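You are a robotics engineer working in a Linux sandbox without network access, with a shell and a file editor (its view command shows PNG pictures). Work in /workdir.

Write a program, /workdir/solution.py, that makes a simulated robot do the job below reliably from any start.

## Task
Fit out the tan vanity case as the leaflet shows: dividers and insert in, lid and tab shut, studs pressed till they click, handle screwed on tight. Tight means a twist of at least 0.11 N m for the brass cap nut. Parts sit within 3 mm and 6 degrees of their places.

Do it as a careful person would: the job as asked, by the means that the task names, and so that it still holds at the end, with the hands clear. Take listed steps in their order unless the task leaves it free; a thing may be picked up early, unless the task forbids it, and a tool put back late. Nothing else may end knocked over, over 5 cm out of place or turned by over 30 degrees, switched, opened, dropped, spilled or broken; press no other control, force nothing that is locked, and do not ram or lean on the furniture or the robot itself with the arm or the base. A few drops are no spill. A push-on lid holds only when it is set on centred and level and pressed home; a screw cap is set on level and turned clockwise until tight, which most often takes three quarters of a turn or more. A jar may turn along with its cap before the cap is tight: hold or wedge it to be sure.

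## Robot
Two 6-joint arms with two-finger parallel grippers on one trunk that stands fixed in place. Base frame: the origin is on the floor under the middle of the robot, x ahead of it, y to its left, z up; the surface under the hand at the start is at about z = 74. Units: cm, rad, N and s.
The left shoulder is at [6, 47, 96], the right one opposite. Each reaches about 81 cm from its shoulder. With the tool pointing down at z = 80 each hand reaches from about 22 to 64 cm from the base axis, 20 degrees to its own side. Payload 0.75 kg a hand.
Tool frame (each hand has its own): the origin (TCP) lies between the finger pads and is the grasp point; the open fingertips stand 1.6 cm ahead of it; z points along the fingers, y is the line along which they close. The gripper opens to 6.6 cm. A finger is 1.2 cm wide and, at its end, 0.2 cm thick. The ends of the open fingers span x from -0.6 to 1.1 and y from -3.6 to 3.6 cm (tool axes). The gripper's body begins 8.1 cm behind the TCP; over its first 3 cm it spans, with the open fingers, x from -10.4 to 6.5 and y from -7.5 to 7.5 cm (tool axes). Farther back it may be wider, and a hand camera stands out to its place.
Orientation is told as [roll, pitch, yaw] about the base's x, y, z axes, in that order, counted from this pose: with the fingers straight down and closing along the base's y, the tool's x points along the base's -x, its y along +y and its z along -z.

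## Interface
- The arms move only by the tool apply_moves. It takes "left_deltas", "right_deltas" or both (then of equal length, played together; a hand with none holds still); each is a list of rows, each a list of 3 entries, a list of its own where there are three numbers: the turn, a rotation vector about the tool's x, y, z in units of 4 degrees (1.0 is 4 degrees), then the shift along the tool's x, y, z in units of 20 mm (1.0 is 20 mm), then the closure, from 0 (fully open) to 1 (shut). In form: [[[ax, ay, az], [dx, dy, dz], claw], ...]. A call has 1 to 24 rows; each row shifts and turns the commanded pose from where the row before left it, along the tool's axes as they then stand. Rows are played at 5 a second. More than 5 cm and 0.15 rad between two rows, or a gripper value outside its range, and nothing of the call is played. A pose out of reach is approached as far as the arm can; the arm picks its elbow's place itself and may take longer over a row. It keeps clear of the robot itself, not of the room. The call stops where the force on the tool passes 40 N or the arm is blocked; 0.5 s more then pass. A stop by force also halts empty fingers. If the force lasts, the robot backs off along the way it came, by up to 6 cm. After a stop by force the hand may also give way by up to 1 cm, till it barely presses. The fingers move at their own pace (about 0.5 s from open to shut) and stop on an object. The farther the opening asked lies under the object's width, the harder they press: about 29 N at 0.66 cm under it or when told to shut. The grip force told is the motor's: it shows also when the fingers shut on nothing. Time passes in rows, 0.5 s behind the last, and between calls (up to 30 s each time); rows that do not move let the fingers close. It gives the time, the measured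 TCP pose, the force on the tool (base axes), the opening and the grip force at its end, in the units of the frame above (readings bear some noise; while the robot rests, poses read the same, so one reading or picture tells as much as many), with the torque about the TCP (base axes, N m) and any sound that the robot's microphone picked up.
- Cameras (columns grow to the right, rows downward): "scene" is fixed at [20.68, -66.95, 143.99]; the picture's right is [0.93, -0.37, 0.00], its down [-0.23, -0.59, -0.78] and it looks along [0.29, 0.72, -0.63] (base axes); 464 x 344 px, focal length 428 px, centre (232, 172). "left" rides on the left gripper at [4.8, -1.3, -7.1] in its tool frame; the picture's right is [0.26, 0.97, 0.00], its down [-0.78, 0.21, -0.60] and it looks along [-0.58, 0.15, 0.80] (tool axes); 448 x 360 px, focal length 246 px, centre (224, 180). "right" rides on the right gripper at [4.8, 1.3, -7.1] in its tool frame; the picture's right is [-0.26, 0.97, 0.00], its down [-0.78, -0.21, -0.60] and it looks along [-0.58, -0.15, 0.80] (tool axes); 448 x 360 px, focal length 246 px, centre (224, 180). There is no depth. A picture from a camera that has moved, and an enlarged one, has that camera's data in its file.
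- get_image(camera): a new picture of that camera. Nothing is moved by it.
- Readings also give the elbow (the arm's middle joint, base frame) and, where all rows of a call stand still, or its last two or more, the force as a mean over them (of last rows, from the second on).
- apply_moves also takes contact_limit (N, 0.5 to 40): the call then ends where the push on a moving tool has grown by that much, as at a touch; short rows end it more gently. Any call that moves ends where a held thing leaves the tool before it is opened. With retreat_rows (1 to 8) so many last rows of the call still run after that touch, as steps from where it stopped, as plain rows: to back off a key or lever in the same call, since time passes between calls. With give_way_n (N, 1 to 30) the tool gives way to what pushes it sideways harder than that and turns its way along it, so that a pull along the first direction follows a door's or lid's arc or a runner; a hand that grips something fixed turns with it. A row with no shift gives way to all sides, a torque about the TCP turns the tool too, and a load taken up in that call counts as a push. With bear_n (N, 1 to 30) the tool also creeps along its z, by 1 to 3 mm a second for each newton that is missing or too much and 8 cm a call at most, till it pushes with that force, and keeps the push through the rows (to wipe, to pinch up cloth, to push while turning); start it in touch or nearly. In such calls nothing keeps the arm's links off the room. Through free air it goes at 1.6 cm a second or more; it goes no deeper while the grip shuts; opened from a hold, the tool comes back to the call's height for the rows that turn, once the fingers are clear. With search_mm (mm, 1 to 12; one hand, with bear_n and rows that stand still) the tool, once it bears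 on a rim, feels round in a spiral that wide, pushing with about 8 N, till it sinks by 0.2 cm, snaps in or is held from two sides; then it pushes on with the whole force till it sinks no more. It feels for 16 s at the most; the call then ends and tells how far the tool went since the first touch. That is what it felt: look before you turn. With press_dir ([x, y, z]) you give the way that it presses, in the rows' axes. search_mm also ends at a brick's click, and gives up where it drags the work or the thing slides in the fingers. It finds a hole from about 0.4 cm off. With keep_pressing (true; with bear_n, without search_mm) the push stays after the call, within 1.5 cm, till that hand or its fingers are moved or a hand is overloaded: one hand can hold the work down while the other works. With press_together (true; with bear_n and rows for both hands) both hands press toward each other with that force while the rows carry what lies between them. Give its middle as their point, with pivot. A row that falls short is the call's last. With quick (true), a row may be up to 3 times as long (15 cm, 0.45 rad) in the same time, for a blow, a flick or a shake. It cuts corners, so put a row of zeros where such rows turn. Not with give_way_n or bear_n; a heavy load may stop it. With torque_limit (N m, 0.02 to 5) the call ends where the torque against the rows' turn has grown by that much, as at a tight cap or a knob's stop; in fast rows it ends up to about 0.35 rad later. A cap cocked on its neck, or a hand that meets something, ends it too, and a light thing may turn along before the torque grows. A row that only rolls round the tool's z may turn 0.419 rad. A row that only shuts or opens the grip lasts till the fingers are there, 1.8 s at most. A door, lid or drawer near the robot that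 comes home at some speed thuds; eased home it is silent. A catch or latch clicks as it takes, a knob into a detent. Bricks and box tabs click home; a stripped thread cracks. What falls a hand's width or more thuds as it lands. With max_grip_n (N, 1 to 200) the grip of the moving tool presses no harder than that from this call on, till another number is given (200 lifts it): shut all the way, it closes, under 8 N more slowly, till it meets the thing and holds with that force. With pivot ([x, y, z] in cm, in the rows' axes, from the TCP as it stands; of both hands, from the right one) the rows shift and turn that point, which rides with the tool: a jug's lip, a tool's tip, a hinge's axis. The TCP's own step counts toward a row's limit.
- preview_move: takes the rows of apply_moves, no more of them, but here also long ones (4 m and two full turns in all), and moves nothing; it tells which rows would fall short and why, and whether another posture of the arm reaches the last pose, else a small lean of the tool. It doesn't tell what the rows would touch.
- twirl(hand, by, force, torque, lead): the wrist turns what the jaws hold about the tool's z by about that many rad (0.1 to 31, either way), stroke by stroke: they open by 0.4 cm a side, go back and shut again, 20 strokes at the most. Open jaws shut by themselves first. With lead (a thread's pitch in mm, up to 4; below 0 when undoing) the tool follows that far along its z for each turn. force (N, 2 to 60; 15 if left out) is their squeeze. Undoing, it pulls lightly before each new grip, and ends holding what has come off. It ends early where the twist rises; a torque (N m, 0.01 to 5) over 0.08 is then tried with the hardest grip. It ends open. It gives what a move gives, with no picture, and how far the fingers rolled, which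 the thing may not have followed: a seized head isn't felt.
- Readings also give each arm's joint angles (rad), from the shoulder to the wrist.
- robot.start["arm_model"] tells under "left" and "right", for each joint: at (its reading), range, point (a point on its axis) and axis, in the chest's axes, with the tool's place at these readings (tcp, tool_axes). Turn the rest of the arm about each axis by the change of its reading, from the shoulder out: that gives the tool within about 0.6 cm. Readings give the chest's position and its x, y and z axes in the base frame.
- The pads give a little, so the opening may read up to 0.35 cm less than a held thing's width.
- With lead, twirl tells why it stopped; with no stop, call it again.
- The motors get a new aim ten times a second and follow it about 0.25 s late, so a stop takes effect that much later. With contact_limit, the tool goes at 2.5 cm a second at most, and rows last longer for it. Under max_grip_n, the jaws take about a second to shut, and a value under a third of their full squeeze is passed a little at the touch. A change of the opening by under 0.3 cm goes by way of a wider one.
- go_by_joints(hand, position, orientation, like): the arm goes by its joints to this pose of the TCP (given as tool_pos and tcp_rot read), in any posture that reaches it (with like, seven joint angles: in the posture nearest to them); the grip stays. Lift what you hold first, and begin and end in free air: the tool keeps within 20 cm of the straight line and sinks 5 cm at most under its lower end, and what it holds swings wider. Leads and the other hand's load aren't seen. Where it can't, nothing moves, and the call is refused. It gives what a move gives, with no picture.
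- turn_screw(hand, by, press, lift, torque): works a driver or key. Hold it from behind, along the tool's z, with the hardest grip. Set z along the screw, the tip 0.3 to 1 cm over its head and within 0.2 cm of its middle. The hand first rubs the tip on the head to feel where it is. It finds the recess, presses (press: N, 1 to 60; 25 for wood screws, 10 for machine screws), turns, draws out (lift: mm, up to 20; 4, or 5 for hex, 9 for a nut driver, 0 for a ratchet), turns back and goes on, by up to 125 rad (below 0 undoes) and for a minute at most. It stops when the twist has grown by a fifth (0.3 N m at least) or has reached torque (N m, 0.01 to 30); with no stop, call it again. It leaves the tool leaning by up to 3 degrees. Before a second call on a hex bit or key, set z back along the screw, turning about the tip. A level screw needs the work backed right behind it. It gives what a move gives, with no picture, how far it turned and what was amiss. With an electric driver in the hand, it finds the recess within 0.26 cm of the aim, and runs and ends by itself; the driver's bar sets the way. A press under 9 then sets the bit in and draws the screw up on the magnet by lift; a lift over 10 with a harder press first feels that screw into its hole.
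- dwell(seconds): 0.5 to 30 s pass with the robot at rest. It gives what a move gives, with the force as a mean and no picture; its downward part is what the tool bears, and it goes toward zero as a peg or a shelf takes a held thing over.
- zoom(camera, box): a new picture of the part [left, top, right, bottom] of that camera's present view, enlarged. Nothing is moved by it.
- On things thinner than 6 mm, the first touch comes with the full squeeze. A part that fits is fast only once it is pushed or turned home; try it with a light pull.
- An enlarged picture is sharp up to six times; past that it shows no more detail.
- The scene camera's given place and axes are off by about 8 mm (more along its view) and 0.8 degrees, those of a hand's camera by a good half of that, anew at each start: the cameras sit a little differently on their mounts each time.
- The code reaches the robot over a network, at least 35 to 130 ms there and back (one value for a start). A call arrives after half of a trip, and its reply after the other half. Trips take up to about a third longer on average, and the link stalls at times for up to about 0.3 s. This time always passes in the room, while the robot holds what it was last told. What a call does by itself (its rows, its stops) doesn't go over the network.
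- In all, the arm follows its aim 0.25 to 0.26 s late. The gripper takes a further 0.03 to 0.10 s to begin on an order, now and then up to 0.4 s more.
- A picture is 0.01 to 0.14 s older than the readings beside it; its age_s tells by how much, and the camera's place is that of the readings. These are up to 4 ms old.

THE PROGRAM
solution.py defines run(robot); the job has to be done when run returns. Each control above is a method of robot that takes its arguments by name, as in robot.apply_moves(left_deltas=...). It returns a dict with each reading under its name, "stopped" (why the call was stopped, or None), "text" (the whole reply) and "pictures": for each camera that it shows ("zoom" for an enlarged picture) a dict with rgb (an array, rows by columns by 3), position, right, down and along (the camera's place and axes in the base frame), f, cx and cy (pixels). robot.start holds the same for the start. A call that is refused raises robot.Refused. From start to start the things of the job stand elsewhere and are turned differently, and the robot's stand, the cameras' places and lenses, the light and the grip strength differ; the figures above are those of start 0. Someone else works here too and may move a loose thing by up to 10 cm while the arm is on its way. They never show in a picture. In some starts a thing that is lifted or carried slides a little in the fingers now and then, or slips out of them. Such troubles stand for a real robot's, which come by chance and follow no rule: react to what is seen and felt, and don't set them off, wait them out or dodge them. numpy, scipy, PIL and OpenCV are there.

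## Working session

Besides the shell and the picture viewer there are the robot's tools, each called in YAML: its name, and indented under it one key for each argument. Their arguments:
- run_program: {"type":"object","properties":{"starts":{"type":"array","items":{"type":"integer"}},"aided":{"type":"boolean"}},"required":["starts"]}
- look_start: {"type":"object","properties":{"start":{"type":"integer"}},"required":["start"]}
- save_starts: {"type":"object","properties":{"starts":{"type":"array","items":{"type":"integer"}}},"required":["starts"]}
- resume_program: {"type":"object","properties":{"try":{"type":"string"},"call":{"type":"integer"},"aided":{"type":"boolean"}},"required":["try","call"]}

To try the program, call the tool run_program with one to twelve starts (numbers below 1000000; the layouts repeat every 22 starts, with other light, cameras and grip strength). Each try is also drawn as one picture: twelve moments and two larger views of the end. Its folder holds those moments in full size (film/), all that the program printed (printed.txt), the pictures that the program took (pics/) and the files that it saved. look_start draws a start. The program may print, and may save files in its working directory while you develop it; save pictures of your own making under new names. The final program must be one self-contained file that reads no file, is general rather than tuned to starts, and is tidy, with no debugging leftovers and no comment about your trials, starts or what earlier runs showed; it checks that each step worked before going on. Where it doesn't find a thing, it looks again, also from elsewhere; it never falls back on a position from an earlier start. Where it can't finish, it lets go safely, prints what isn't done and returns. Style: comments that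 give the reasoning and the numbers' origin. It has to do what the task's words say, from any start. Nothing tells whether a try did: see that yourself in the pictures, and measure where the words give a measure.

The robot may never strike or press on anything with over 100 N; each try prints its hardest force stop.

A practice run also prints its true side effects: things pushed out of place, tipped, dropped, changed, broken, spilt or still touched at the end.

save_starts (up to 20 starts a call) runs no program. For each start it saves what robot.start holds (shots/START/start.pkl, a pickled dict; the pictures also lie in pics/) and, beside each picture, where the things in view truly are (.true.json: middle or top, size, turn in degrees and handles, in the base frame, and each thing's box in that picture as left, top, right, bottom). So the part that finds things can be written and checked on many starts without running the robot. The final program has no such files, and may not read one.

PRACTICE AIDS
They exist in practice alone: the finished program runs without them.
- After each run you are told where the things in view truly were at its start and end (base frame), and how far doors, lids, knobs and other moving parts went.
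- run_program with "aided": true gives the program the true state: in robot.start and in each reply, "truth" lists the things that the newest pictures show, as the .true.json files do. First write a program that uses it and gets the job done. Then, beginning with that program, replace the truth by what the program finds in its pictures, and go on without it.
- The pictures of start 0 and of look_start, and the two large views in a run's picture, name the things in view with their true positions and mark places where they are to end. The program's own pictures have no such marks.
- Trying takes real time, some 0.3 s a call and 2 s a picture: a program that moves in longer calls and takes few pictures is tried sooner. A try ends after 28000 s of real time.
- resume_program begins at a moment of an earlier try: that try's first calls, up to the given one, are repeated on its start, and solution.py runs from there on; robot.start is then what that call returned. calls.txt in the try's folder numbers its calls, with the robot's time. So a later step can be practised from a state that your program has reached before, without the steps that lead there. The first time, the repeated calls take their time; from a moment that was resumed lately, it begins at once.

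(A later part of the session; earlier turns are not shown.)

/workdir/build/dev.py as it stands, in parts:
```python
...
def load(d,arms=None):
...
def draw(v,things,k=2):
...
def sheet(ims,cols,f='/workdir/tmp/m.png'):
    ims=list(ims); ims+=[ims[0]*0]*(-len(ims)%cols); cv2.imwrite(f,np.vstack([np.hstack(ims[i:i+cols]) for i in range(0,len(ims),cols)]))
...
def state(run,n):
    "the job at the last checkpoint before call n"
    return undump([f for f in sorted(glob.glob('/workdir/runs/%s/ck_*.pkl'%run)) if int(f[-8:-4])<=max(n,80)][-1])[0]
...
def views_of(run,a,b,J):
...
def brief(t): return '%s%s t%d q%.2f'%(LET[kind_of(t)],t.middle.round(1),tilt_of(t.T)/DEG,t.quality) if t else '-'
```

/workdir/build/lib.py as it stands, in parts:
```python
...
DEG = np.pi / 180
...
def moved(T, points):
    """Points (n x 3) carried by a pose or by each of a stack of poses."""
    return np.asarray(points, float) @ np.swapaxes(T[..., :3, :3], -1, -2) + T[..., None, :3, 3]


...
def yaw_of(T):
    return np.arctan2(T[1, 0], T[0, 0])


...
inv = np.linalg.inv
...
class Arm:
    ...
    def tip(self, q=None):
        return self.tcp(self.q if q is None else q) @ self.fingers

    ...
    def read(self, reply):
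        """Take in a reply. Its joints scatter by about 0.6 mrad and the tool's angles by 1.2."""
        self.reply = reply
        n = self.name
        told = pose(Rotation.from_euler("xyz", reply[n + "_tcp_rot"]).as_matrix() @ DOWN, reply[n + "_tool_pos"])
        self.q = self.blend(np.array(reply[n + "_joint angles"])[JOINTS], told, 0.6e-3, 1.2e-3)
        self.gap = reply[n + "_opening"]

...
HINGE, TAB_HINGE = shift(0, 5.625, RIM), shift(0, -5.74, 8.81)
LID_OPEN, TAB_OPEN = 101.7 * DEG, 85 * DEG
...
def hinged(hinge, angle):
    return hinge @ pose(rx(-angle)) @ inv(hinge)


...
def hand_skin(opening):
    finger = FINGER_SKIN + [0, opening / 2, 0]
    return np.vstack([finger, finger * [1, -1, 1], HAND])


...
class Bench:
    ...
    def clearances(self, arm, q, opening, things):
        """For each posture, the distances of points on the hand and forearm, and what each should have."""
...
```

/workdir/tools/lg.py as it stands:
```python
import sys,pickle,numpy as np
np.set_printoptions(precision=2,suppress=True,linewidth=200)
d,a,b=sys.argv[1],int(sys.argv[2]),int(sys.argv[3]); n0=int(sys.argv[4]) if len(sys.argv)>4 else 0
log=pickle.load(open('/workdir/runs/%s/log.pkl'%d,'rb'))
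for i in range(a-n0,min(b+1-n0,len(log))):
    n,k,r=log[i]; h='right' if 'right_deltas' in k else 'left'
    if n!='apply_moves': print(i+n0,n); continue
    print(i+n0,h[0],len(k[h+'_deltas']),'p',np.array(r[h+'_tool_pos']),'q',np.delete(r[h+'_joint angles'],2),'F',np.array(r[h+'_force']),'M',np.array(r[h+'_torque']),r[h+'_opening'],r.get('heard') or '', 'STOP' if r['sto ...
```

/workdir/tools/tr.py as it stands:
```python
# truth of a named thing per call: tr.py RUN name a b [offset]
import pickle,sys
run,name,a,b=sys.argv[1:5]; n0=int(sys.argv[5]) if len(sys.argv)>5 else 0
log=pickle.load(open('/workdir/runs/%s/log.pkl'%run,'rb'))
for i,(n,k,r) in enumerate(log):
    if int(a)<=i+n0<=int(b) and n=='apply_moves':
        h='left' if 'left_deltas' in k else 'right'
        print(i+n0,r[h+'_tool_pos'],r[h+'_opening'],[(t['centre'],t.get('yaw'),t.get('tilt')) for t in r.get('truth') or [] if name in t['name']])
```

```bash
cd /workdir; for s in 0 2 4 6; do echo "-- $s"; sed -n '/===== drop/,$p' runs/049_start$s/out.txt | grep -v " settle \| dip \| case 0\| fetch inf\|dropped\|case move\| grip 0.[23]" | sed 's/ cpu.*//; s/^\(#[0-9]*\) [0-9]*s/\1/' | grep -v " hover \| hold \| face \| fetch " | cut -c1-150; done; grep -h " face " runs/049*/out.txt | awk '{printf "%s %s ", $4,$5}'
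```

```text
-- 0
#128 ===== drop [np.float64(6.8), np.float64(-15.0), 11.3, -73]
#132 confirm 0.57 Lo[52.8 27.79 76.84] y8.6 t0 (true [52.7 27.9 76.8] y9.0 t0)
#132 relay left 0.79 [52 30 74] 0.00 0.00
#156 confirm 0.20 Lo[52.15 30.51 76.99] y1.4 t1 (true [52.2 32.7 74.4] y2.0 t84)
#171 confirm 0.70 Lo[52.23 32.68 74.5] y1.4 t97 (true [52.2 32.7 74.4] y2.0 t84)
#171 raise 2.34 1 6
#181 grip 4.29
#221 confirm 0.73 Lo[46.21 8.01 76.21] y-89.4 t1 (true [46.2 8.1 76.2] y-89.0 t0)
#221 relay left 0.43 [46 8 74] 0.00 0.00
#242 confirm 0.73 Lo[45.98 7.94 76.21] y-90.0 t1 (true [45.9 8 76.2] y-90.0 t0)
#242 relay left 0.43 [46 8 74] 0.00 0.00
drop: the long divider can't be taken as it must be held
#270 confirm 0.76 Lo[46.07 7.92 76.19] y-90.3 t1 (true [46 8 76.2] y-90.0 t0)
#270 relay left 0.43 [46 8 74] 0.00 0.00
#299 confirm 0.76 Lo[46.01 8.1 76.2] y-90.2 t1 (true [46 8.2 76.2] y-90.0 t0)
#299 relay left 0.43 [46 8 74] 0.00 0.00
#321 confirm 0.74 Lo[46.16 8.01 76.22] y-89.9 t1 (true [46.1 8.1 76.2] y-90.0 t0)
#321 relay left 0.43 [46 8 74] 0.00 0.00
#345 confirm 0.73 Lo[46.11 8.01 76.23] y-90.0 t1 (true [46.1 8.1 76.2] y-90.0 t0)
#345 relay left 0.43 [46 8 74] 0.00 0.00
drop: the long divider can't be taken as it must be held
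#375 confirm 0.75 Lo[46 8 76.2] y-89.8 t1 (true [46 8 76.2] y-90.0 t0)
#375 relay left 0.43 [46 8 74] 0.00 0.00
#394 confirm 0.74 Lo[46.02 8 76.2] y-90.0 t1 (true [46 8.1 76.2] y-90.0 t0)
#394 relay left 0.43 [46 8 74] 0.00 0.00
#418 confirm 0.74 Lo[46.21 7.82 76.23] y-90.2 t1 (true [46.1 7.9 76.2] y-90.0 t0)
#418 relay left 0.43 [46 8 74] 0.00 0.00
#441 confirm 0.75 Lo[46.1 7.79 76.21] y-89.8 t1 (true [46 7.8 76.2] y-90.0 t0)
#441 relay left 0.43 [46 8 74] 0.00 0.00
drop: the long divider can't be taken as it must be held
#467 confirm 0.74 Lo[46.13 7.84 76.22] y-90.3 t1 (true [46.1 7.9 76.2] y-90.0 t0)
#467 relay left 0.43 [46 8 74] 0.00 0.00
#490 confirm 0.74 Lo[46.34 7.77 76.2] y-89.8 t1 (true [46.3 7.8 76.2] y-90.0 t0)
#490 relay left 0.43 [46 8 74] 0.00 0.00
#513 confirm 0.74 Lo[46.28 7.89 76.21] y-89.9 t1 (true [46.2 7.9 76.2] y-90.0 t0)
#513 relay left 0.43 [46 8 74] 0.00 0.00
#533 confirm 0.74 Lo[46.04 8.09 76.22] y-90.1 t1 (true [46 8.1 76.2] y-90.0 t0)
#533 relay left 0.43 [46 8 74] 0.00 0.00
drop: the long divider can't be taken as it must be held
#554 end
-- 2
#100 ===== drop [np.float64(-10.4), np.float64(-13.4), 11.5, 50]
#104 confirm 0.53 Lo[45.97 52.71 76.75] y168.6 t0 (true [46.6 52.6 76.8] y-12.0 t0)
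#104 relay left 0.56 [58 44 74] 0.00 0.00
#128 confirm 0.87 Lo[57.99 44.09 76.18] y-89.9 t0 (true [58.6 43.9 76.2] y90.0 t0)
#128 relay left 0.17 [58 44 74] 0.00 0.00
#150 confirm 0.87 Lo[57.92 44.16 76.15] y89.8 t0 (true [58.5 44 76.2] y-91.0 t0)
#150 relay left 0.17 [58 44 74] 0.00 0.00
#176 confirm 0.88 Lo[57.89 44.05 76.11] y89.8 t0 (true [58.5 43.8 76.2] y-90.0 t0)
#176 relay left 0.17 [58 44 74] 0.00 0.00
drop: the long divider can't be taken as it must be held
#202 confirm 0.70 Lo[58 44.02 76.18] y90.3 t0 (true [58.6 43.8 76.2] y-90.0 t0)
#202 relay left 0.17 [58 44 74] 0.00 0.00
#225 confirm 0.87 Lo[58.01 44.2 76.13] y90.2 t0 (true [58.6 44 76.2] y-90.0 t0)
#225 relay left 0.17 [58 44 74] 0.00 0.00
#247 confirm 0.88 Lo[58.06 44.05 76.14] y90.3 t0 (true [58.7 43.8 76.2] y-90.0 t0)
#247 relay left 0.17 [58 44 74] 0.00 0.00
#268 confirm 0.87 Lo[57.94 43.94 76.19] y90.2 t1 (true [58.5 43.8 76.2] y-90.0 t0)
#268 relay left 0.17 [58 44 74] 0.00 0.00
drop: the long divider can't be taken as it must be held
#295 confirm 0.88 Lo[58.07 44.04 76.13] y-89.4 t0 (true [58.7 43.8 76.2] y90.0 t0)
#295 relay left 0.17 [58 44 74] 0.00 0.00
drop: the long divider is not where it was
#313 confirm 0.88 Lo[58.07 44.04 76.15] y-89.3 t0 (true [58.7 43.8 76.2] y90.0 t0)
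#313 relay left 0.17 [58 44 74] 0.00 0.00
#338 confirm 0.87 Lo[57.78 44.16 76.2] y90.2 t1 (true [58.4 43.9 76.2] y-90.0 t0)
#338 relay left 0.18 [58 44 74] 0.00 0.00
#359 confirm 0.88 Lo[57.96 44.12 76.15] y90.2 t0 (true [58.6 43.9 76.2] y-90.0 t0)
#359 relay left 0.17 [58 44 74] 0.00 0.00
#383 confirm 0.88 Lo[57.91 43.96 76.12] y89.9 t0 (true [58.5 43.7 76.2] y-90.0 t0)
#383 relay left 0.17 [58 44 74] 0.00 0.00
drop: the long divider can't be taken as it must be held
#402 end
-- 4
#167 ===== drop [np.float64(17.4), np.float64(-6.8), 12.6, 76]
#171 confirm 0.58 Lo[46.68 22.74 76.81] y1.5 t0 (true [47.1 22.8 76.8] y2.0 t0)
#171 relay left 0.68 [46 8 74] 0.00 0.00
#195 confirm 0.91 Lo[46.04 7.87 76.22] y29.9 t0 (true [46.5 7.9 76.2] y30.0 t0)
#195 relay left 0.30 [46 8 74] 0.00 0.00
#219 confirm 0.91 Lo[46.01 7.87 76.23] y29.9 t0 (true [46.5 7.9 76.2] y30.0 t0)
#219 relay left 0.30 [46 8 74] 0.00 0.00
#247 confirm 0.92 Lo[46 8.01 76.23] y29.5 t0 (true [46.5 8.1 76.2] y30.0 t0)
#247 relay left 0.30 [46 8 74] 0.00 0.00
drop: the long divider can't be taken as it must be held
#276 confirm 0.80 Lo[46.02 7.96 76.2] y30.1 t0 (true [46.5 8 76.2] y30.0 t0)
#276 relay left 0.30 [46 8 74] 0.00 0.00
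#301 confirm 0.91 Lo[45.85 8.01 76.22] y30.0 t0 (true [46.3 8.1 76.2] y30.0 t0)
#301 relay left 0.30 [46 8 74] 0.00 0.00
#323 confirm 0.91 Lo[45.97 8.04 76.2] y29.9 t0 (true [46.5 8.1 76.2] y30.0 t0)
#323 relay left 0.30 [46 8 74] 0.00 0.00
#352 confirm 0.91 Lo[46.03 8.03 76.23] y-150.2 t0 (true [46.5 8.1 76.2] y-150.0 t0)
#352 relay left 0.30 [46 8 74] 0.00 0.00
drop: the long divider is not where it was
#373 confirm 0.80 Lo[46.03 8.03 76.21] y-150.2 t0 (true [46.5 8.1 76.2] y-150.0 t0)
#373 relay left 0.30 [46 8 74] 0.00 0.00
#395 confirm 0.91 Lo[45.99 7.93 76.23] y30.0 t0 (true [46.5 8 76.2] y30.0 t0)
#395 relay left 0.30 [46 8 74] 0.00 0.00
drop: the long divider is not where it was
#416 confirm 0.80 Lo[46.04 7.94 76.2] y-150.1 t0 (true [46.5 8 76.2] y30.0 t0)
#416 relay left 0.30 [46 8 74] 0.00 0.00
#440 confirm 0.91 Lo[45.95 7.94 76.21] y-150.1 t0 (true [46.5 8 76.2] y30.0 t0)
#440 relay left 0.30 [46 8 74] 0.00 0.00
#469 confirm 0.91 Lo[45.95 7.99 76.22] y-149.8 t0 (true [46.4 8 76.2] y30.0 t0)
#469 relay left 0.30 [46 8 74] 0.00 0.00
#494 confirm 0.92 Lo[46.09 7.88 76.21] y30.1 t0 (true [46.6 8 76.2] y-150.0 t0)
#494 relay left 0.30 [46 8 74] 0.00 0.00
drop: the long divider can't be taken as it must be held
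#517 end
-- 6
#97 ===== drop [np.float64(2.2), np.float64(-15.9), 11.7, -21]
#101 confirm 0.65 Lo[51.74 35.87 76.78] y-34.4 t0 (true [52.1 35.5 76.8] y-35.0 t0)
#101 relay left 0.21 [50 42 74] 0.00 0.00
#126 confirm 0.89 Lo[50.1 41.95 76.15] y-29.8 t0 (true [50.5 41.6 76.2] y-30.0 t0)
#126 relay left 0.28 [48 48 74] 0.00 0.00
#150 confirm 0.86 Lo[48.09 47.8 76.16] y-0.6 t0 (true [48.5 47.5 76.2] y-1.0 t0)
#150 relay left 0.14 [48 48 74] 0.00 0.00
#176 confirm 0.87 Lo[47.96 47.96 76.13] y-0.1 t0 (true [48.4 47.6 76.2] y0.0 t0)
#176 relay left 0.14 [48 48 74] 0.00 0.00
drop: the long divider can't be taken as it must be held
#203 confirm 0.88 Lo[48.12 48.04 76.15] y0.2 t0 (true [48.5 47.7 76.2] y0.0 t0)
#203 relay left 0.14 [48 48 74] 0.00 0.00
#222 confirm 0.85 Lo[48.05 48.05 76.14] y-0.1 t0 (true [48.4 47.8 76.2] y0.0 t0)
#222 relay left 0.14 [48 48 74] 0.00 0.00
#243 confirm 0.87 Lo[48.01 47.98 76.16] y-0.2 t0 (true [48.4 47.7 76.2] y0.0 t0)
#243 relay left 0.14 [48 48 74] 0.00 0.00
#268 confirm 0.84 Lo[47.96 47.96 76.13] y0.5 t0 (true [48.3 47.6 76.2] y0.0 t0)
#268 relay left 0.14 [48 48 74] 0.00 0.00
drop: the long divider can't be taken as it must be held
#298 confirm 0.88 Lo[47.96 48.1 76.16] y0.2 t0 (true [48.3 47.8 76.2] y0.0 t0)
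#298 relay left 0.14 [48 48 74] 0.00 0.00
#319 confirm 0.87 Lo[48.05 48.01 76.21] y0.1 t0 (true [48.5 47.7 76.2] y0.0 t0)
#319 relay left 0.14 [48 48 74] 0.00 0.00
#343 confirm 0.86 Lo[48.07 48.06 76.13] y-0.0 t0 (true [48.4 47.7 76.2] y0.0 t0)
#343 relay left 0.14 [48 48 74] 0.00 0.00
#364 confirm 0.86 Lo[47.92 47.96 76.13] y0.2 t0 (true [48.3 47.6 76.2] y0.0 t0)
#364 relay left 0.14 [48 48 74] 0.00 0.00
drop: the long divider can't be taken as it must be held
#393 confirm 0.85 Lo[47.95 47.97 76.15] y-0.2 t0 (true [48.3 47.6 76.2] y-1.0 t0)
#393 relay left 0.14 [48 48 74] 0.00 0.00
#418 confirm 0.86 Lo[47.86 47.96 76.12] y0.0 t0 (true [48.3 47.6 76.2] y0.0 t0)
#418 relay left 0.14 [48 48 74] 0.00 0.00
#441 confirm 0.84 Lo[47.95 48.05 76.14] y0.1 t0 (true [48.3 47.7 76.2] y0.0 t0)
#441 relay left 0.14 [48 48 74] 0.00 0.00
#462 confirm 0.84 Lo[48 48.1 76.09] y0.2 t0 (true [48.4 47.7 76.2] y-1.0 t0)
#462 relay left 0.14 [48 48 74] 0.00 0.00
drop: the long divider can't be taken as it must be held
#477 end
[0.6 0.53] [0.68 0.83] [0.67 0.78] [0.68 0.84] [0.78 0.65] [0.68 0.8] [0.56 0.74] [0.66 0.8] [0.7 0.81] [0.66 0.57] 
```

```bash
cd /workdir; cat > tools/dr <<'E'
#!/bin/bash
# brief of drop tests: tools/dr RUN starts
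r=$1; shift; for s in "$@"; do echo "-- $s"; sed -n '/===== drop/,$p' /workdir/runs/${r}_start$s/out.txt | grep -v " settle \| dip \| case 0\| fetch inf\|dropped\|case move\| grip 0.[23]\| worked " | sed 's/ cpu.*//; s/^\(#[0-9]*\) [0-9]*s/\1/; s/np.float64//g' | grep -v " hover \| hold \| face \| fetch " | cut -c1-130; done
E
chmod +x tools/dr; tools/dr 049 1 3 5 7
```

```text
-- 1
#165 ===== drop [(1.0), (-16.0), 14.8, 33]
#169 confirm 0.67 Sh[34.82 31.29 76.71] y-167.6 t0 (true [35 31.2 76.8] y12.0 t0)
#182 !!  thud
#187 ===== drop [(10.9), (-4.2), 11.6, 82]
#199 confirm 0.92 Sh[44.8 24.65 74.12] y-19.5 t90 (true [44.9 24.5 74.2] y-20.0 t90)
#199 raise 2.55 1 3
#209 grip 4.28
#251 confirm 0.64 Sh[43.99 15.89 76.14] y-30.2 t0 (true [44.1 15.7 76.2] y-31.0 t0)
#264 !!  thud
#269 ===== drop [(5.4), (-4.0), 12.0, 93]
#281 confirm 0.73 Sh[50.79 23.92 76.16] y9.3 t0 (true [50.9 23.7 76.2] y9.0 t0)
#283 missed 1.99 [-4.29 -32.88 -6.72 -8.1 4.39 -6.76]
#286 !! stopped in row 1 (left hand): the force on the tool passed its limit at 40 N (the readings are from after the stop); the c
drop: the left arm was stopped: stopped in row 1 (left hand): the force on the tool passed its limit at 40 N (the readings are fro
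#294 confirm 0.16 Sh[50.81 23.91 76.11] y7.6 t1 (true [51.2 21.8 74.2] y9.0 t90)
#308 confirm 0.74 Sh[51.09 22.02 74.17] y-170.5 t90 (true [51.2 21.8 74.2] y9.0 t90)
#308 raise 3.17 2 10
#314 grip 4.28
#360 confirm 0.62 Sh[44.04 15.84 76.16] y-30.1 t0 (true [44.2 15.7 76.2] y-31.0 t0)
#375 ===== drop [(-2.2), (-0.8), 13.8, 91]
#389 confirm 0.59 Sh[51.03 28.09 82.6] y-157.8 t58 (true [51.2 27.9 82.7] y22.0 t58)
#389 draw 16.28 [-3.7 -1.53 0] 0.00
#399 confirm 0.03 Sh[47.47 26.47 82.48] y-160.6 t56 (true [52.9 29.9 80.5] y88.0 t82)
#411 confirm 0.67 Sh[52.74 30.11 80.49] y-91.8 t98 (true [52.9 29.9 80.5] y88.0 t82)
#411 raise 0.31 2 1
#420 grip 4.28
#464 confirm 0.64 Sh[44.03 15.94 76.14] y-30.1 t0 (true [44.2 15.8 76.2] y-31.0 t0)
#479 ===== last
#491 confirm 0.43 Sh[51.24 36.4 78.81] y21.9 t0 (true [51.4 36.2 78.9] y21.0 t0)
#524 sits [0.54 0.53 0.52] [0.4 -0.5 -0.07] 0.52 Sh[52.07 34.53 76.65] y22.2 t1 (true [52.3 34.3 76.7] y22.0 t0)
#524 end
-- 3
#143 ===== drop [(-16.3), (-8.4), 11.2, 138]
#147 confirm 0.49 Sh[31.41 22.27 76.74] y18.7 t0 (true [32.2 22.3 76.8] y19.0 t0)
#161 !!  thud
#166 ===== drop [(2.7), (-9.7), 10.5, 83]
#180 confirm 0.66 Sh[39.41 23.12 74.53] y129.7 t95 (true [40.2 23.2 74.5] y130.0 t85)
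#180 raise 1.92 1 9
#186 grip 4.29
#190 missed 0.87 [-6.42 0.03 22 12.59 1.75 -26.17]
#233 confirm 0.69 Sh[45.83 14.12 76.17] y-29.9 t1 (true [46.6 14.2 76.2] y-30.0 t0)
#251 ===== drop [(-0.2), (-6.0), 10.8, 104]
#257 missed 0.72 [-3.1 22.31 -17.2 -5.46 6.53 -9.99]
#265 confirm 0.87 Sh[59.98 17.45 74.27] y-99.1 t90 (true [60.7 17.5 74.2] y81.0 t90)
#265 draw 2.31 [-3.7 -1.53 0] 20.00
#275 confirm 0.23 Sh[56.63 16.42 74.28] y-99.9 t90 (true [58.4 16.3 74.2] y80.0 t90)
#288 confirm 0.85 Sh[57.67 16.23 74.24] y-99.7 t90 (true [58.4 16.3 74.2] y80.0 t90)
#288 draw 0.47 [-1.53 -3.7 0] 10.00
#298 confirm 0.60 Sh[56.69 13.22 74.35] y-99.3 t89 (true [57.5 13.5 74.2] y80.0 t90)
#298 draw 0.24 [-2.83 -2.83 0] 10.00
#308 confirm 0.01 Sh[53.76 10.41 74.24] y-105.8 t86 (true [56.1 12 74.2] y82.0 t90)
#321 confirm 0.74 Sh[55.36 11.91 74.25] y81.9 t91 (true [56.1 12 74.2] y82.0 t90)
#321 raise 4.07 2 7
#332 grip 4.26
drop: the short divider can't be taken as it must be held
#379 confirm 0.77 Sh[45.83 14.29 76.12] y-30.2 t0 (true [46.5 14.3 76.2] y150.0 t0)
#398 ===== drop [(-1.9), (-1.2), 12.0, 90]
#411 confirm 0.70 Sh[52.55 28.05 74.19] y-162.6 t90 (true [53.3 28.1 74.2] y-163.0 t90)
#411 draw 18.57 [3.7 -1.53 0] 10.00
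#422 confirm 0.68 Sh[56.17 26.57 74.26] y-161.6 t90 (true [56.9 26.6 74.2] y-162.0 t90)
#422 draw 16.13 [-4 0 0] 0.00
#433 confirm 0.43 Sh[51.9 26.21 74.22] y-161.7 t90 (true [53.8 26.6 74.2] y-162.0 t90)
#433 draw 10.11 [3.7 1.53 0] 20.00
#443 confirm 0.47 Sh[55.46 27.3 74.1] y-162.3 t90 (true [57.1 27.7 74.2] y-162.0 t90)
#443 draw 9.14 [-4 0 0] 10.00
drop: the short divider can't be taken as it must be held
#458 confirm 0.33 Sh[51.42 26.69 74.21] y-162.9 t90 (true [55.3 27.7 74.2] y-163.0 t90)
#471 confirm 0.86 Sh[54.53 27.64 74.16] y16.7 t90 (true [55.3 27.7 74.2] y-163.0 t90)
#471 draw 8.58 [-3.7 -1.53 0] 10.00
#481 confirm 0.36 Sh[50.87 26.26 74.19] y16.8 t90 (true [53.4 26.9 74.2] y-164.0 t90)
#481 draw 9.06 [3.7 1.53 0] 10.00
#491 confirm 0.40 Sh[54.59 27.32 74.12] y15.6 t86 (true [56.9 27.8 74.2] y-165.0 t90)
#491 draw 9.31 [-4 0 0] 10.00
#503 confirm 0.34 Sh[50.94 26.86 74.25] y14.7 t93 (true [54.9 27.7 74.2] y-165.0 t90)
#581 confirm 0.77 Sh[54.15 27.69 74.18] y-165.2 t90 (true [54.9 27.7 74.2] y-165.0 t90)
#581 draw 13.95 [-3.7 -1.53 0] 10.00
drop: the short divider can't be taken as it must be held
#600 confirm 0.42 Sh[50.84 26.23 74.31] y-165.0 t91 (true [52.6 26.6 74.2] y-165.0 t90)
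#600 draw 8.70 [3.7 1.53 0] 10.00
#610 confirm 0.78 Sh[55 27.31 74.2] y-165.6 t89 (true [55.7 27.4 74.2] y-166.0 t90)
#610 draw 9.29 [-4 0 0] 10.00
#621 confirm 0.40 Sh[51.23 26.92 74.31] y-166.1 t86 (true [53.6 27.4 74.2] y-166.0 t90)
#621 draw 9.52 [3.7 1.53 0] 10.00
#631 confirm 0.47 Sh[54.71 27.77 74.18] y-166.8 t90 (true [56.9 28.2 74.2] y-167.0 t90)
#631 draw 9.49 [-3.7 -1.53 0] 10.00
drop: the short divider can't be taken as it must be held
#649 confirm 0.33 Sh[51.27 26.52 74.38] y-167.3 t80 (true [55 27.3 74.2] y-167.0 t90)
#663 confirm 0.69 Sh[54.27 27.24 74.23] y-167.2 t91 (true [55 27.3 74.2] y-167.0 t90)
#663 draw 14.07 [-4 0 0] 10.00
#675 confirm 0.41 Sh[50.48 26.96 74.3] y-167.6 t87 (true [52.9 27.4 74.2] y-168.0 t90)
#675 draw 8.20 [4 0 0] 10.00
#685 confirm 0.42 Sh[54.77 26.55 74.24] y-167.9 t90 (true [56.7 26.9 74.2] y-168.0 t90)
#685 draw 12.85 [-4 0 0] 10.00
#695 confirm 0.44 Sh[51.02 26.53 74.16] y-169.4 t90 (true [54 27 74.2] y-170.0 t90)
#695 draw 9.09 [3.7 1.53 0] 10.00
drop: the short divider can't be taken as it must be held
#701 end
-- 5
#133 ===== drop [(13.5), (-11.3), 14.0, 92]
#138 confirm 0.53 Sh[47.61 35.21 76.85] y-177.9 t1 (true [47.3 35 76.8] y2.0 t0)
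#150 !!  thud
#155 ===== drop [(-5.9), (-8.7), 10.3, 78]
#170 confirm 0.69 Sh[32.72 32.11 76.25] y-76.9 t0 (true [32.4 31.9 76.2] y-77.0 t0)
#189 ===== drop [(-1.5), (-5.9), 10.2, 63]
#203 confirm 0.84 Sh[51.01 43.11 74.66] y159.1 t100 (true [50.7 42.9 74.6] y159.0 t100)
#203 draw 15.41 [-3.7 1.53 0] 0.00
#213 confirm 0.43 Sh[47.19 44.55 74.68] y160.4 t99 (true [48.4 43.8 74.5] y160.0 t99)
#213 draw 8.21 [4 0 0] 0.00
#223 confirm 0.46 Sh[51.26 44.33 74.64] y163.0 t99 (true [52.3 43.7 74.5] y163.0 t99)
#223 draw 7.80 [-4 0 0] 0.00
#233 confirm 0.41 Sh[47.51 44.77 74.63] y162.4 t95 (true [49.5 43.8 74.5] y162.0 t94)
#233 draw 11.43 [4 0 0] 0.00
drop: the short divider can't be taken as it must be held
#249 confirm 0.36 Sh[51.47 44.55 74.61] y167.5 t95 (true [53.2 43.9 74.5] y167.0 t95)
#249 draw 7.68 [-4 0 0] 0.00
#259 confirm 0.32 Sh[47.67 44.91 74.88] y168.5 t98 (true [51.3 44 74.5] y167.0 t95)
#339 confirm 0.65 Sh[51.66 44.21 74.63] y-12.5 t84 (true [51.3 44 74.5] y167.0 t95)
#339 draw 13.93 [-4 0 0] 0.00
#350 confirm 0.48 Sh[48.16 44.51 74.7] y-12.2 t84 (true [48.9 44.1 74.5] y168.0 t95)
#350 draw 7.12 [4 0 0] 0.00
#360 confirm 0.77 Sh[53 44.44 74.58] y-9.4 t84 (true [52.7 44.2 74.5] y170.0 t96)
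#360 draw 7.81 [-4 0 0] 10.00
drop: the short divider can't be taken as it must be held
#376 confirm 0.41 Sh[48.95 44.91 74.32] y-11.9 t90 (true [49.8 44.5 74.2] y168.0 t90)
#376 draw 7.75 [-4 0 0] 10.00
#387 confirm 0.42 Sh[45.01 45.11 74.32] y-13.4 t89 (true [46.4 44.5 74.2] y167.0 t90)
#387 draw 12.81 [-4 0 0] 10.00
#399 confirm 0.37 Sh[40.94 45.4 74.33] y-14.5 t89 (true [43.2 44.5 74.2] y165.0 t90)
#399 draw 10.47 [-3.7 -1.53 0] 10.00
#411 confirm 0.35 Sh[37.42 44.47 74.32] y-14.0 t90 (true [40.5 43.4 74.2] y166.0 t90)
#411 draw 2.24 [-2.83 -2.83 0] 0.00
drop: the short divider can't be taken as it must be held
#427 confirm 0.15 Sh[34.27 42.24 74.26] y-11.8 t100 (true [38.6 41.3 74.2] y168.0 t90)
#506 confirm 0.86 Sh[38.93 41.51 74.28] y167.8 t90 (true [38.6 41.3 74.2] y168.0 t90)
#506 raise 1.43 1 9
#515 grip 4.29
#559 confirm 0.63 Sh[36.11 37.93 76.29] y89.9 t0 (true [35.8 37.7 76.2] y90.0 t0)
#576 ===== drop [(2.3), (-0.6), 13.3, 85]
#591 confirm 0.68 Sh[52.66 42.77 75.72] y-88.4 t90 (true [52.3 42.6 75.6] y-88.0 t90)
#591 raise 0.19 2 1
#598 grip 4.29
#602 missed 0.76 [9.39 -3.38 16.98 -16.52 -8.01 1.01]
#639 confirm 0.62 Sh[36.08 37.95 76.28] y90.0 t0 (true [35.8 37.7 76.2] y-90.0 t0)
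#660 ===== last
#674 confirm 0.62 Sh[46.17 23.84 81.7] y102.5 t30 (true [45.8 23.6 81.7] y-78.0 t29)
#684 grip 0.00
fit: the fingers shut to 0.00 cm, not on the short divider
#695 confirm 0.61 Sh[46.15 23.9 81.68] y102.5 t30 (true [45.8 23.7 81.7] y-78.0 t29)
#728 sits [0.56 0.57 0.07] [-0.69 -0.77 -0.17] 0.44 Sh[47.99 24.02 76.71] y101.6 t0 (true [47.7 23.8 76.7] y-78.0 t0)
#728 end
-- 7
#166 ===== drop [(6.3), (-15.1), 14.5, 134]
#170 confirm 0.65 Sh[53.24 39.7 76.89] y-37.7 t1 (true [53.5 39.5 76.8] y-38.0 t0)
#186 ===== drop [(-7.4), (-7.9), 11.5, 127]
#199 confirm 0.80 Sh[50.73 50.16 75.93] y72.8 t93 (true [50.9 49.9 75.8] y-107.0 t93)
#199 raise 0.42 1 0
#209 grip 4.29
#212 missed 0.86 [7.92 2.96 13.87 -16.41 1.22 0.9]
#252 confirm 0.84 Sh[33.77 35.88 76.33] y60.8 t0 (true [34 35.7 76.2] y-119.0 t0)
#267 ===== drop [(-6.8), (-2.1), 14.1, 108]
#279 confirm 0.78 Sh[60.62 41.79 75.41] y-87.0 t60 (true [60.8 41.6 75.3] y93.0 t120)
#279 draw 2.35 [3.7 1.53 0] 10.00
#290 confirm 0.01 Sh[64.4 43.32 75.5] y-85.3 t56 (true [61.6 41.6 74.6] y94.0 t102)
#302 confirm 0.86 Sh[61.37 41.83 74.77] y94.4 t102 (true [61.6 41.6 74.6] y94.0 t102)
#302 draw 2.29 [2.83 2.83 0] 10.00
#312 confirm 0.04 Sh[64.24 44.34 75.11] y93.5 t104 (true [62.3 42.2 74.6] y96.0 t99)
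#324 confirm 0.79 Sh[62.13 42.42 74.64] y-83.7 t81 (true [62.3 42.2 74.6] y96.0 t99)
#324 raise 6.85 1 10
#335 grip 0.00
drop: the fingers shut to 0.00 cm, not on the short divider
#346 confirm 0.76 Sh[62.02 42.38 74.69] y-81.9 t80 (true [62.2 42.1 74.6] y98.0 t99)
#346 raise 4.88 1 10
#356 grip 4.29
#396 confirm 0.83 Sh[34.03 35.71 76.34] y60.2 t0 (true [34.3 35.6 76.2] y-120.0 t0)
#416 ===== drop [(-0.1), (-2.0), 11.5, 86]
#428 confirm 0.51 Sh[52.54 22.68 79.43] y143.4 t90 (true [52.8 22.5 79.3] y144.0 t90)
#428 draw 22.71 [2.83 -2.83 0] 20.00
#440 confirm 0.04 Sh[55.56 19.79 79.37] y140.1 t91 (true [51.8 22.9 74.7] y143.0 t90)
#453 confirm 0.02 Sh[50.85 23.84 78.8] y68.4 t81 (true [51.8 22.9 74.7] y143.0 t90)
#531 confirm 0.31 Sh[51.62 22.99 74.7] y-38.4 t88 (true [51.8 22.9 74.7] y143.0 t90)
#545 confirm 0.02 Sh[34.28 7.63 82.38] y38.5 t31 (true [51.9 23 74.7] y143.0 t90)
drop: no loose short divider was found
drop: no loose short divider was found
#729 confirm 0.45 Sh[51.8 23.11 74.5] y-36.8 t89 (true [51.9 23 74.7] y143.0 t90)
drop: the left hand can't get at the short divider
#737 confirm 0.60 Sh[51.74 23.09 74.52] y-36.8 t90 (true [51.9 23 74.7] y143.0 t90)
drop: the left hand can't get at the short divider
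#737 end
```

```bash
cd /workdir; tools/o 049_start1 281 287 | cut -c1-200; python tools/lg.py 049_start1 282 288 | cut -c1-170; cd build; python - <<'E'
from dev import *
J=state('049_start1',283)
log=pickle.load(open('/workdir/runs/049_start1/log.pkl','rb'))
A=J.left; A.read(log[283][2]); print(log[283][2]['text'][:300]); print(A.gap, A.tip().round(2), brief(J.case), yaw_of(J.case.T)/DEG)
d,w=J.bench.clearances(A,A.q[None],A.gap,J.bench.things); sk=hand_skin(A.gap)
for i in np.argsort(d[0])[:4]: print(i,d[0,i].round(2), sk[i].round(1) if i<len(sk) else 'fore')
P=moved(inv(A.tip())@J.case.T@hinged(HINGE,LID_OPEN),[(s*9,-5.5,z) for s in (-1,1) for z in (7.8,9.2)]); print(P.round(1))
V=views_of('049_start1',280,287,J); print([v.n for v in V]); sheet([draw(v,[J.case],1) for v in V],2)
E
```

```text
#281 494s confirm 0.73 Sh[50.79 23.92 76.16] y9.3 t0 (true [50.9 23.7 76.2] y9.0 t0)
#281 494s fetch 8.35 20.00
#283 502s missed 1.99 [-4.29 -32.88 -6.72 -8.1 4.39 -6.76]
#285 503s hover 0.69 [0.41 0.32 -0.11 -0.02 -0.02 0.09] Sh[50.83 23.96 76.15] y9.4 t0 (true [50.9 23.7 76.2] y9.0 t0)
#286 504s !! stopped in row 1 (left hand): the force on the tool passed its limit at 40 N
drop: the left arm was stopped: stopped in row 1 (left hand): the force on the tool passed its limit at 40 N
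282 l 15 p [46.75 24.6  86.28] q [ 0.69  0.35  1.93 -0.84  0.64 -0.29] F [-3.   3.4  0.3] M [-0.12 -0.08 -0.1 ] 3.6  
283 l 15 p [50.55 22.79 83.58] q [ 0.6   0.51  1.68 -0.44  0.67 -2.1 ] F [-10.9   5.1  21.9] M [0.62 0.18 0.14] 3.67  
284 l 4 p [50.63 22.72 83.51] q [ 0.6   0.51  1.68 -0.45  0.66 -2.09] F [-8.   4.9 37.8] M [0.86 0.3  0.34] 3.71  
285 get_image
286 l 1 p [50.65 22.7  83.59] q [ 0.6   0.51  1.68 -0.45  0.66 -2.09] F [-1.5  0.8  0.7] M [0.08 0.06 0.  ] 3.71  STOP
287 l 22 p [ 45.45  47.13 109.19] q [-0.07  0.02  1.46  0.13  1.51 -0.89] F [ 0.7  0.7 -4.6] M [ 0.06 -0.19 -0.02] 6.6  
288 zoom
time: 501.7
left_tool_pos: [50.55, 22.79, 83.58]
left_tcp_rot: [0.016, 0.421, -3.003]
left_force: [-10.9, 5.1, 21.9]
left_torque: [0.62, 0.18, 0.14]
left_opening: 3.67
left_finger_force: 2.3
left_joint angles: [0.602, 0.51, 0.0, 1.684, -0.442, 0.667, -2.096]
left_elbow: [22.31, 35.81, 119.29]
right_
3.67 [[ 0.91  0.16  0.37 51.46]
 [ 0.15 -0.99  0.04 23.85]
 [ 0.38  0.02 -0.93 82.04]
 [ 0.    0.    0.    1.  ]] Ca[53.7 36.4 85.4] t0 q0.63 -72.60198240928628
31 0.4 [-0.5 -2.   0. ]
30 0.49 [-0.5 -1.8  0. ]
54 0.51 [-0.7 -2.2 -0.6]
33 0.77 [ 0.5 -2.   0. ]
[[ 11.9 -21.6  -7. ]
 [ 13.  -21.8  -6.3]
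 [ 14.2  -3.8  -5.7]
 [ 15.4  -4.   -5. ]]
[281, 285]
```

View /workdir/tmp/m.png

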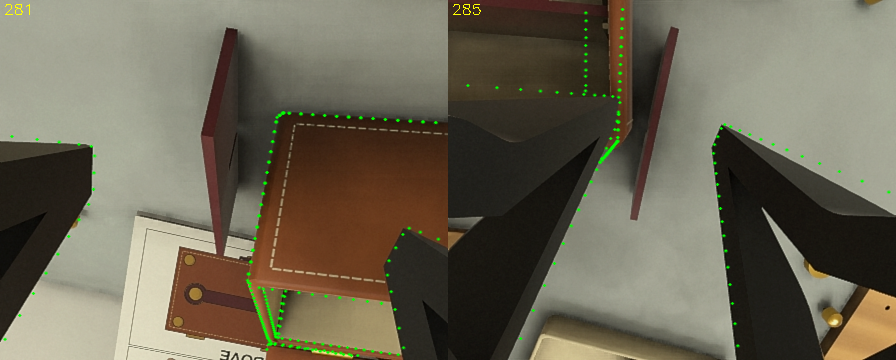

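```bash
cd /workdir; tools/o 049_start1 262 281 | cut -c1-170; python tools/tr.py 049_start1 "vanity case" 264 290 | cut -c1-120 | awk 'NR%3==0'
```

```text
#263 463s hold [0.58 0.56 0.51 0.49 0.51 0.43 0.31] [-0.09 0.06 0.2] Sh[50.62 23.87 87.71] y9.2 t0 (true [50.8 23.7 87.8] y9.0 t0)
#264 464s !! thud
#265 465s dropped 0.00
#269 472s case 0.54 [-0.1 0.08 0.23 -0.1 0.03 -0.12] Ca[51.52 35.73 77.84] y-72.6 t0 (true [51.7 35.5 77.9] y-73.0 t0)
#269 472s ===== drop [np.float64(5.4), np.float64(-4.0), 12.0, 93] cpu 69
#281 494s confirm 0.73 Sh[50.79 23.92 76.16] y9.3 t0 (true [50.9 23.7 76.2] y9.0 t0)
#281 494s fetch 8.35 20.00
266 [40.79, 37.17, 109.63] 6.6 [([51.7, 35.5, 77.9], -73.0, 0), ([58.8, 37.7, 87.1], None, None)]
272 [40.8, 14.08, 91.43] 6.6 [([51.7, 35.5, 77.9], -73.0, 0), ([58.8, 37.7, 87.1], None, None)]
278 [48.62, 18.54, 87.11] 6.6 [([51.7, 35.5, 77.9], -73.0, 0), ([58.8, 37.7, 87.1], None, None)]
283 [50.55, 22.79, 83.58] 3.67 [([52.2, 35.1, 77.9], -70.0, 0), ([59.2, 37.6, 87.1], None, None)]
287 [45.45, 47.13, 109.19] 6.6 [([52.2, 34.3, 77.9], -68.0, 0), ([59.1, 37.2, 87.1], None, None)]
```

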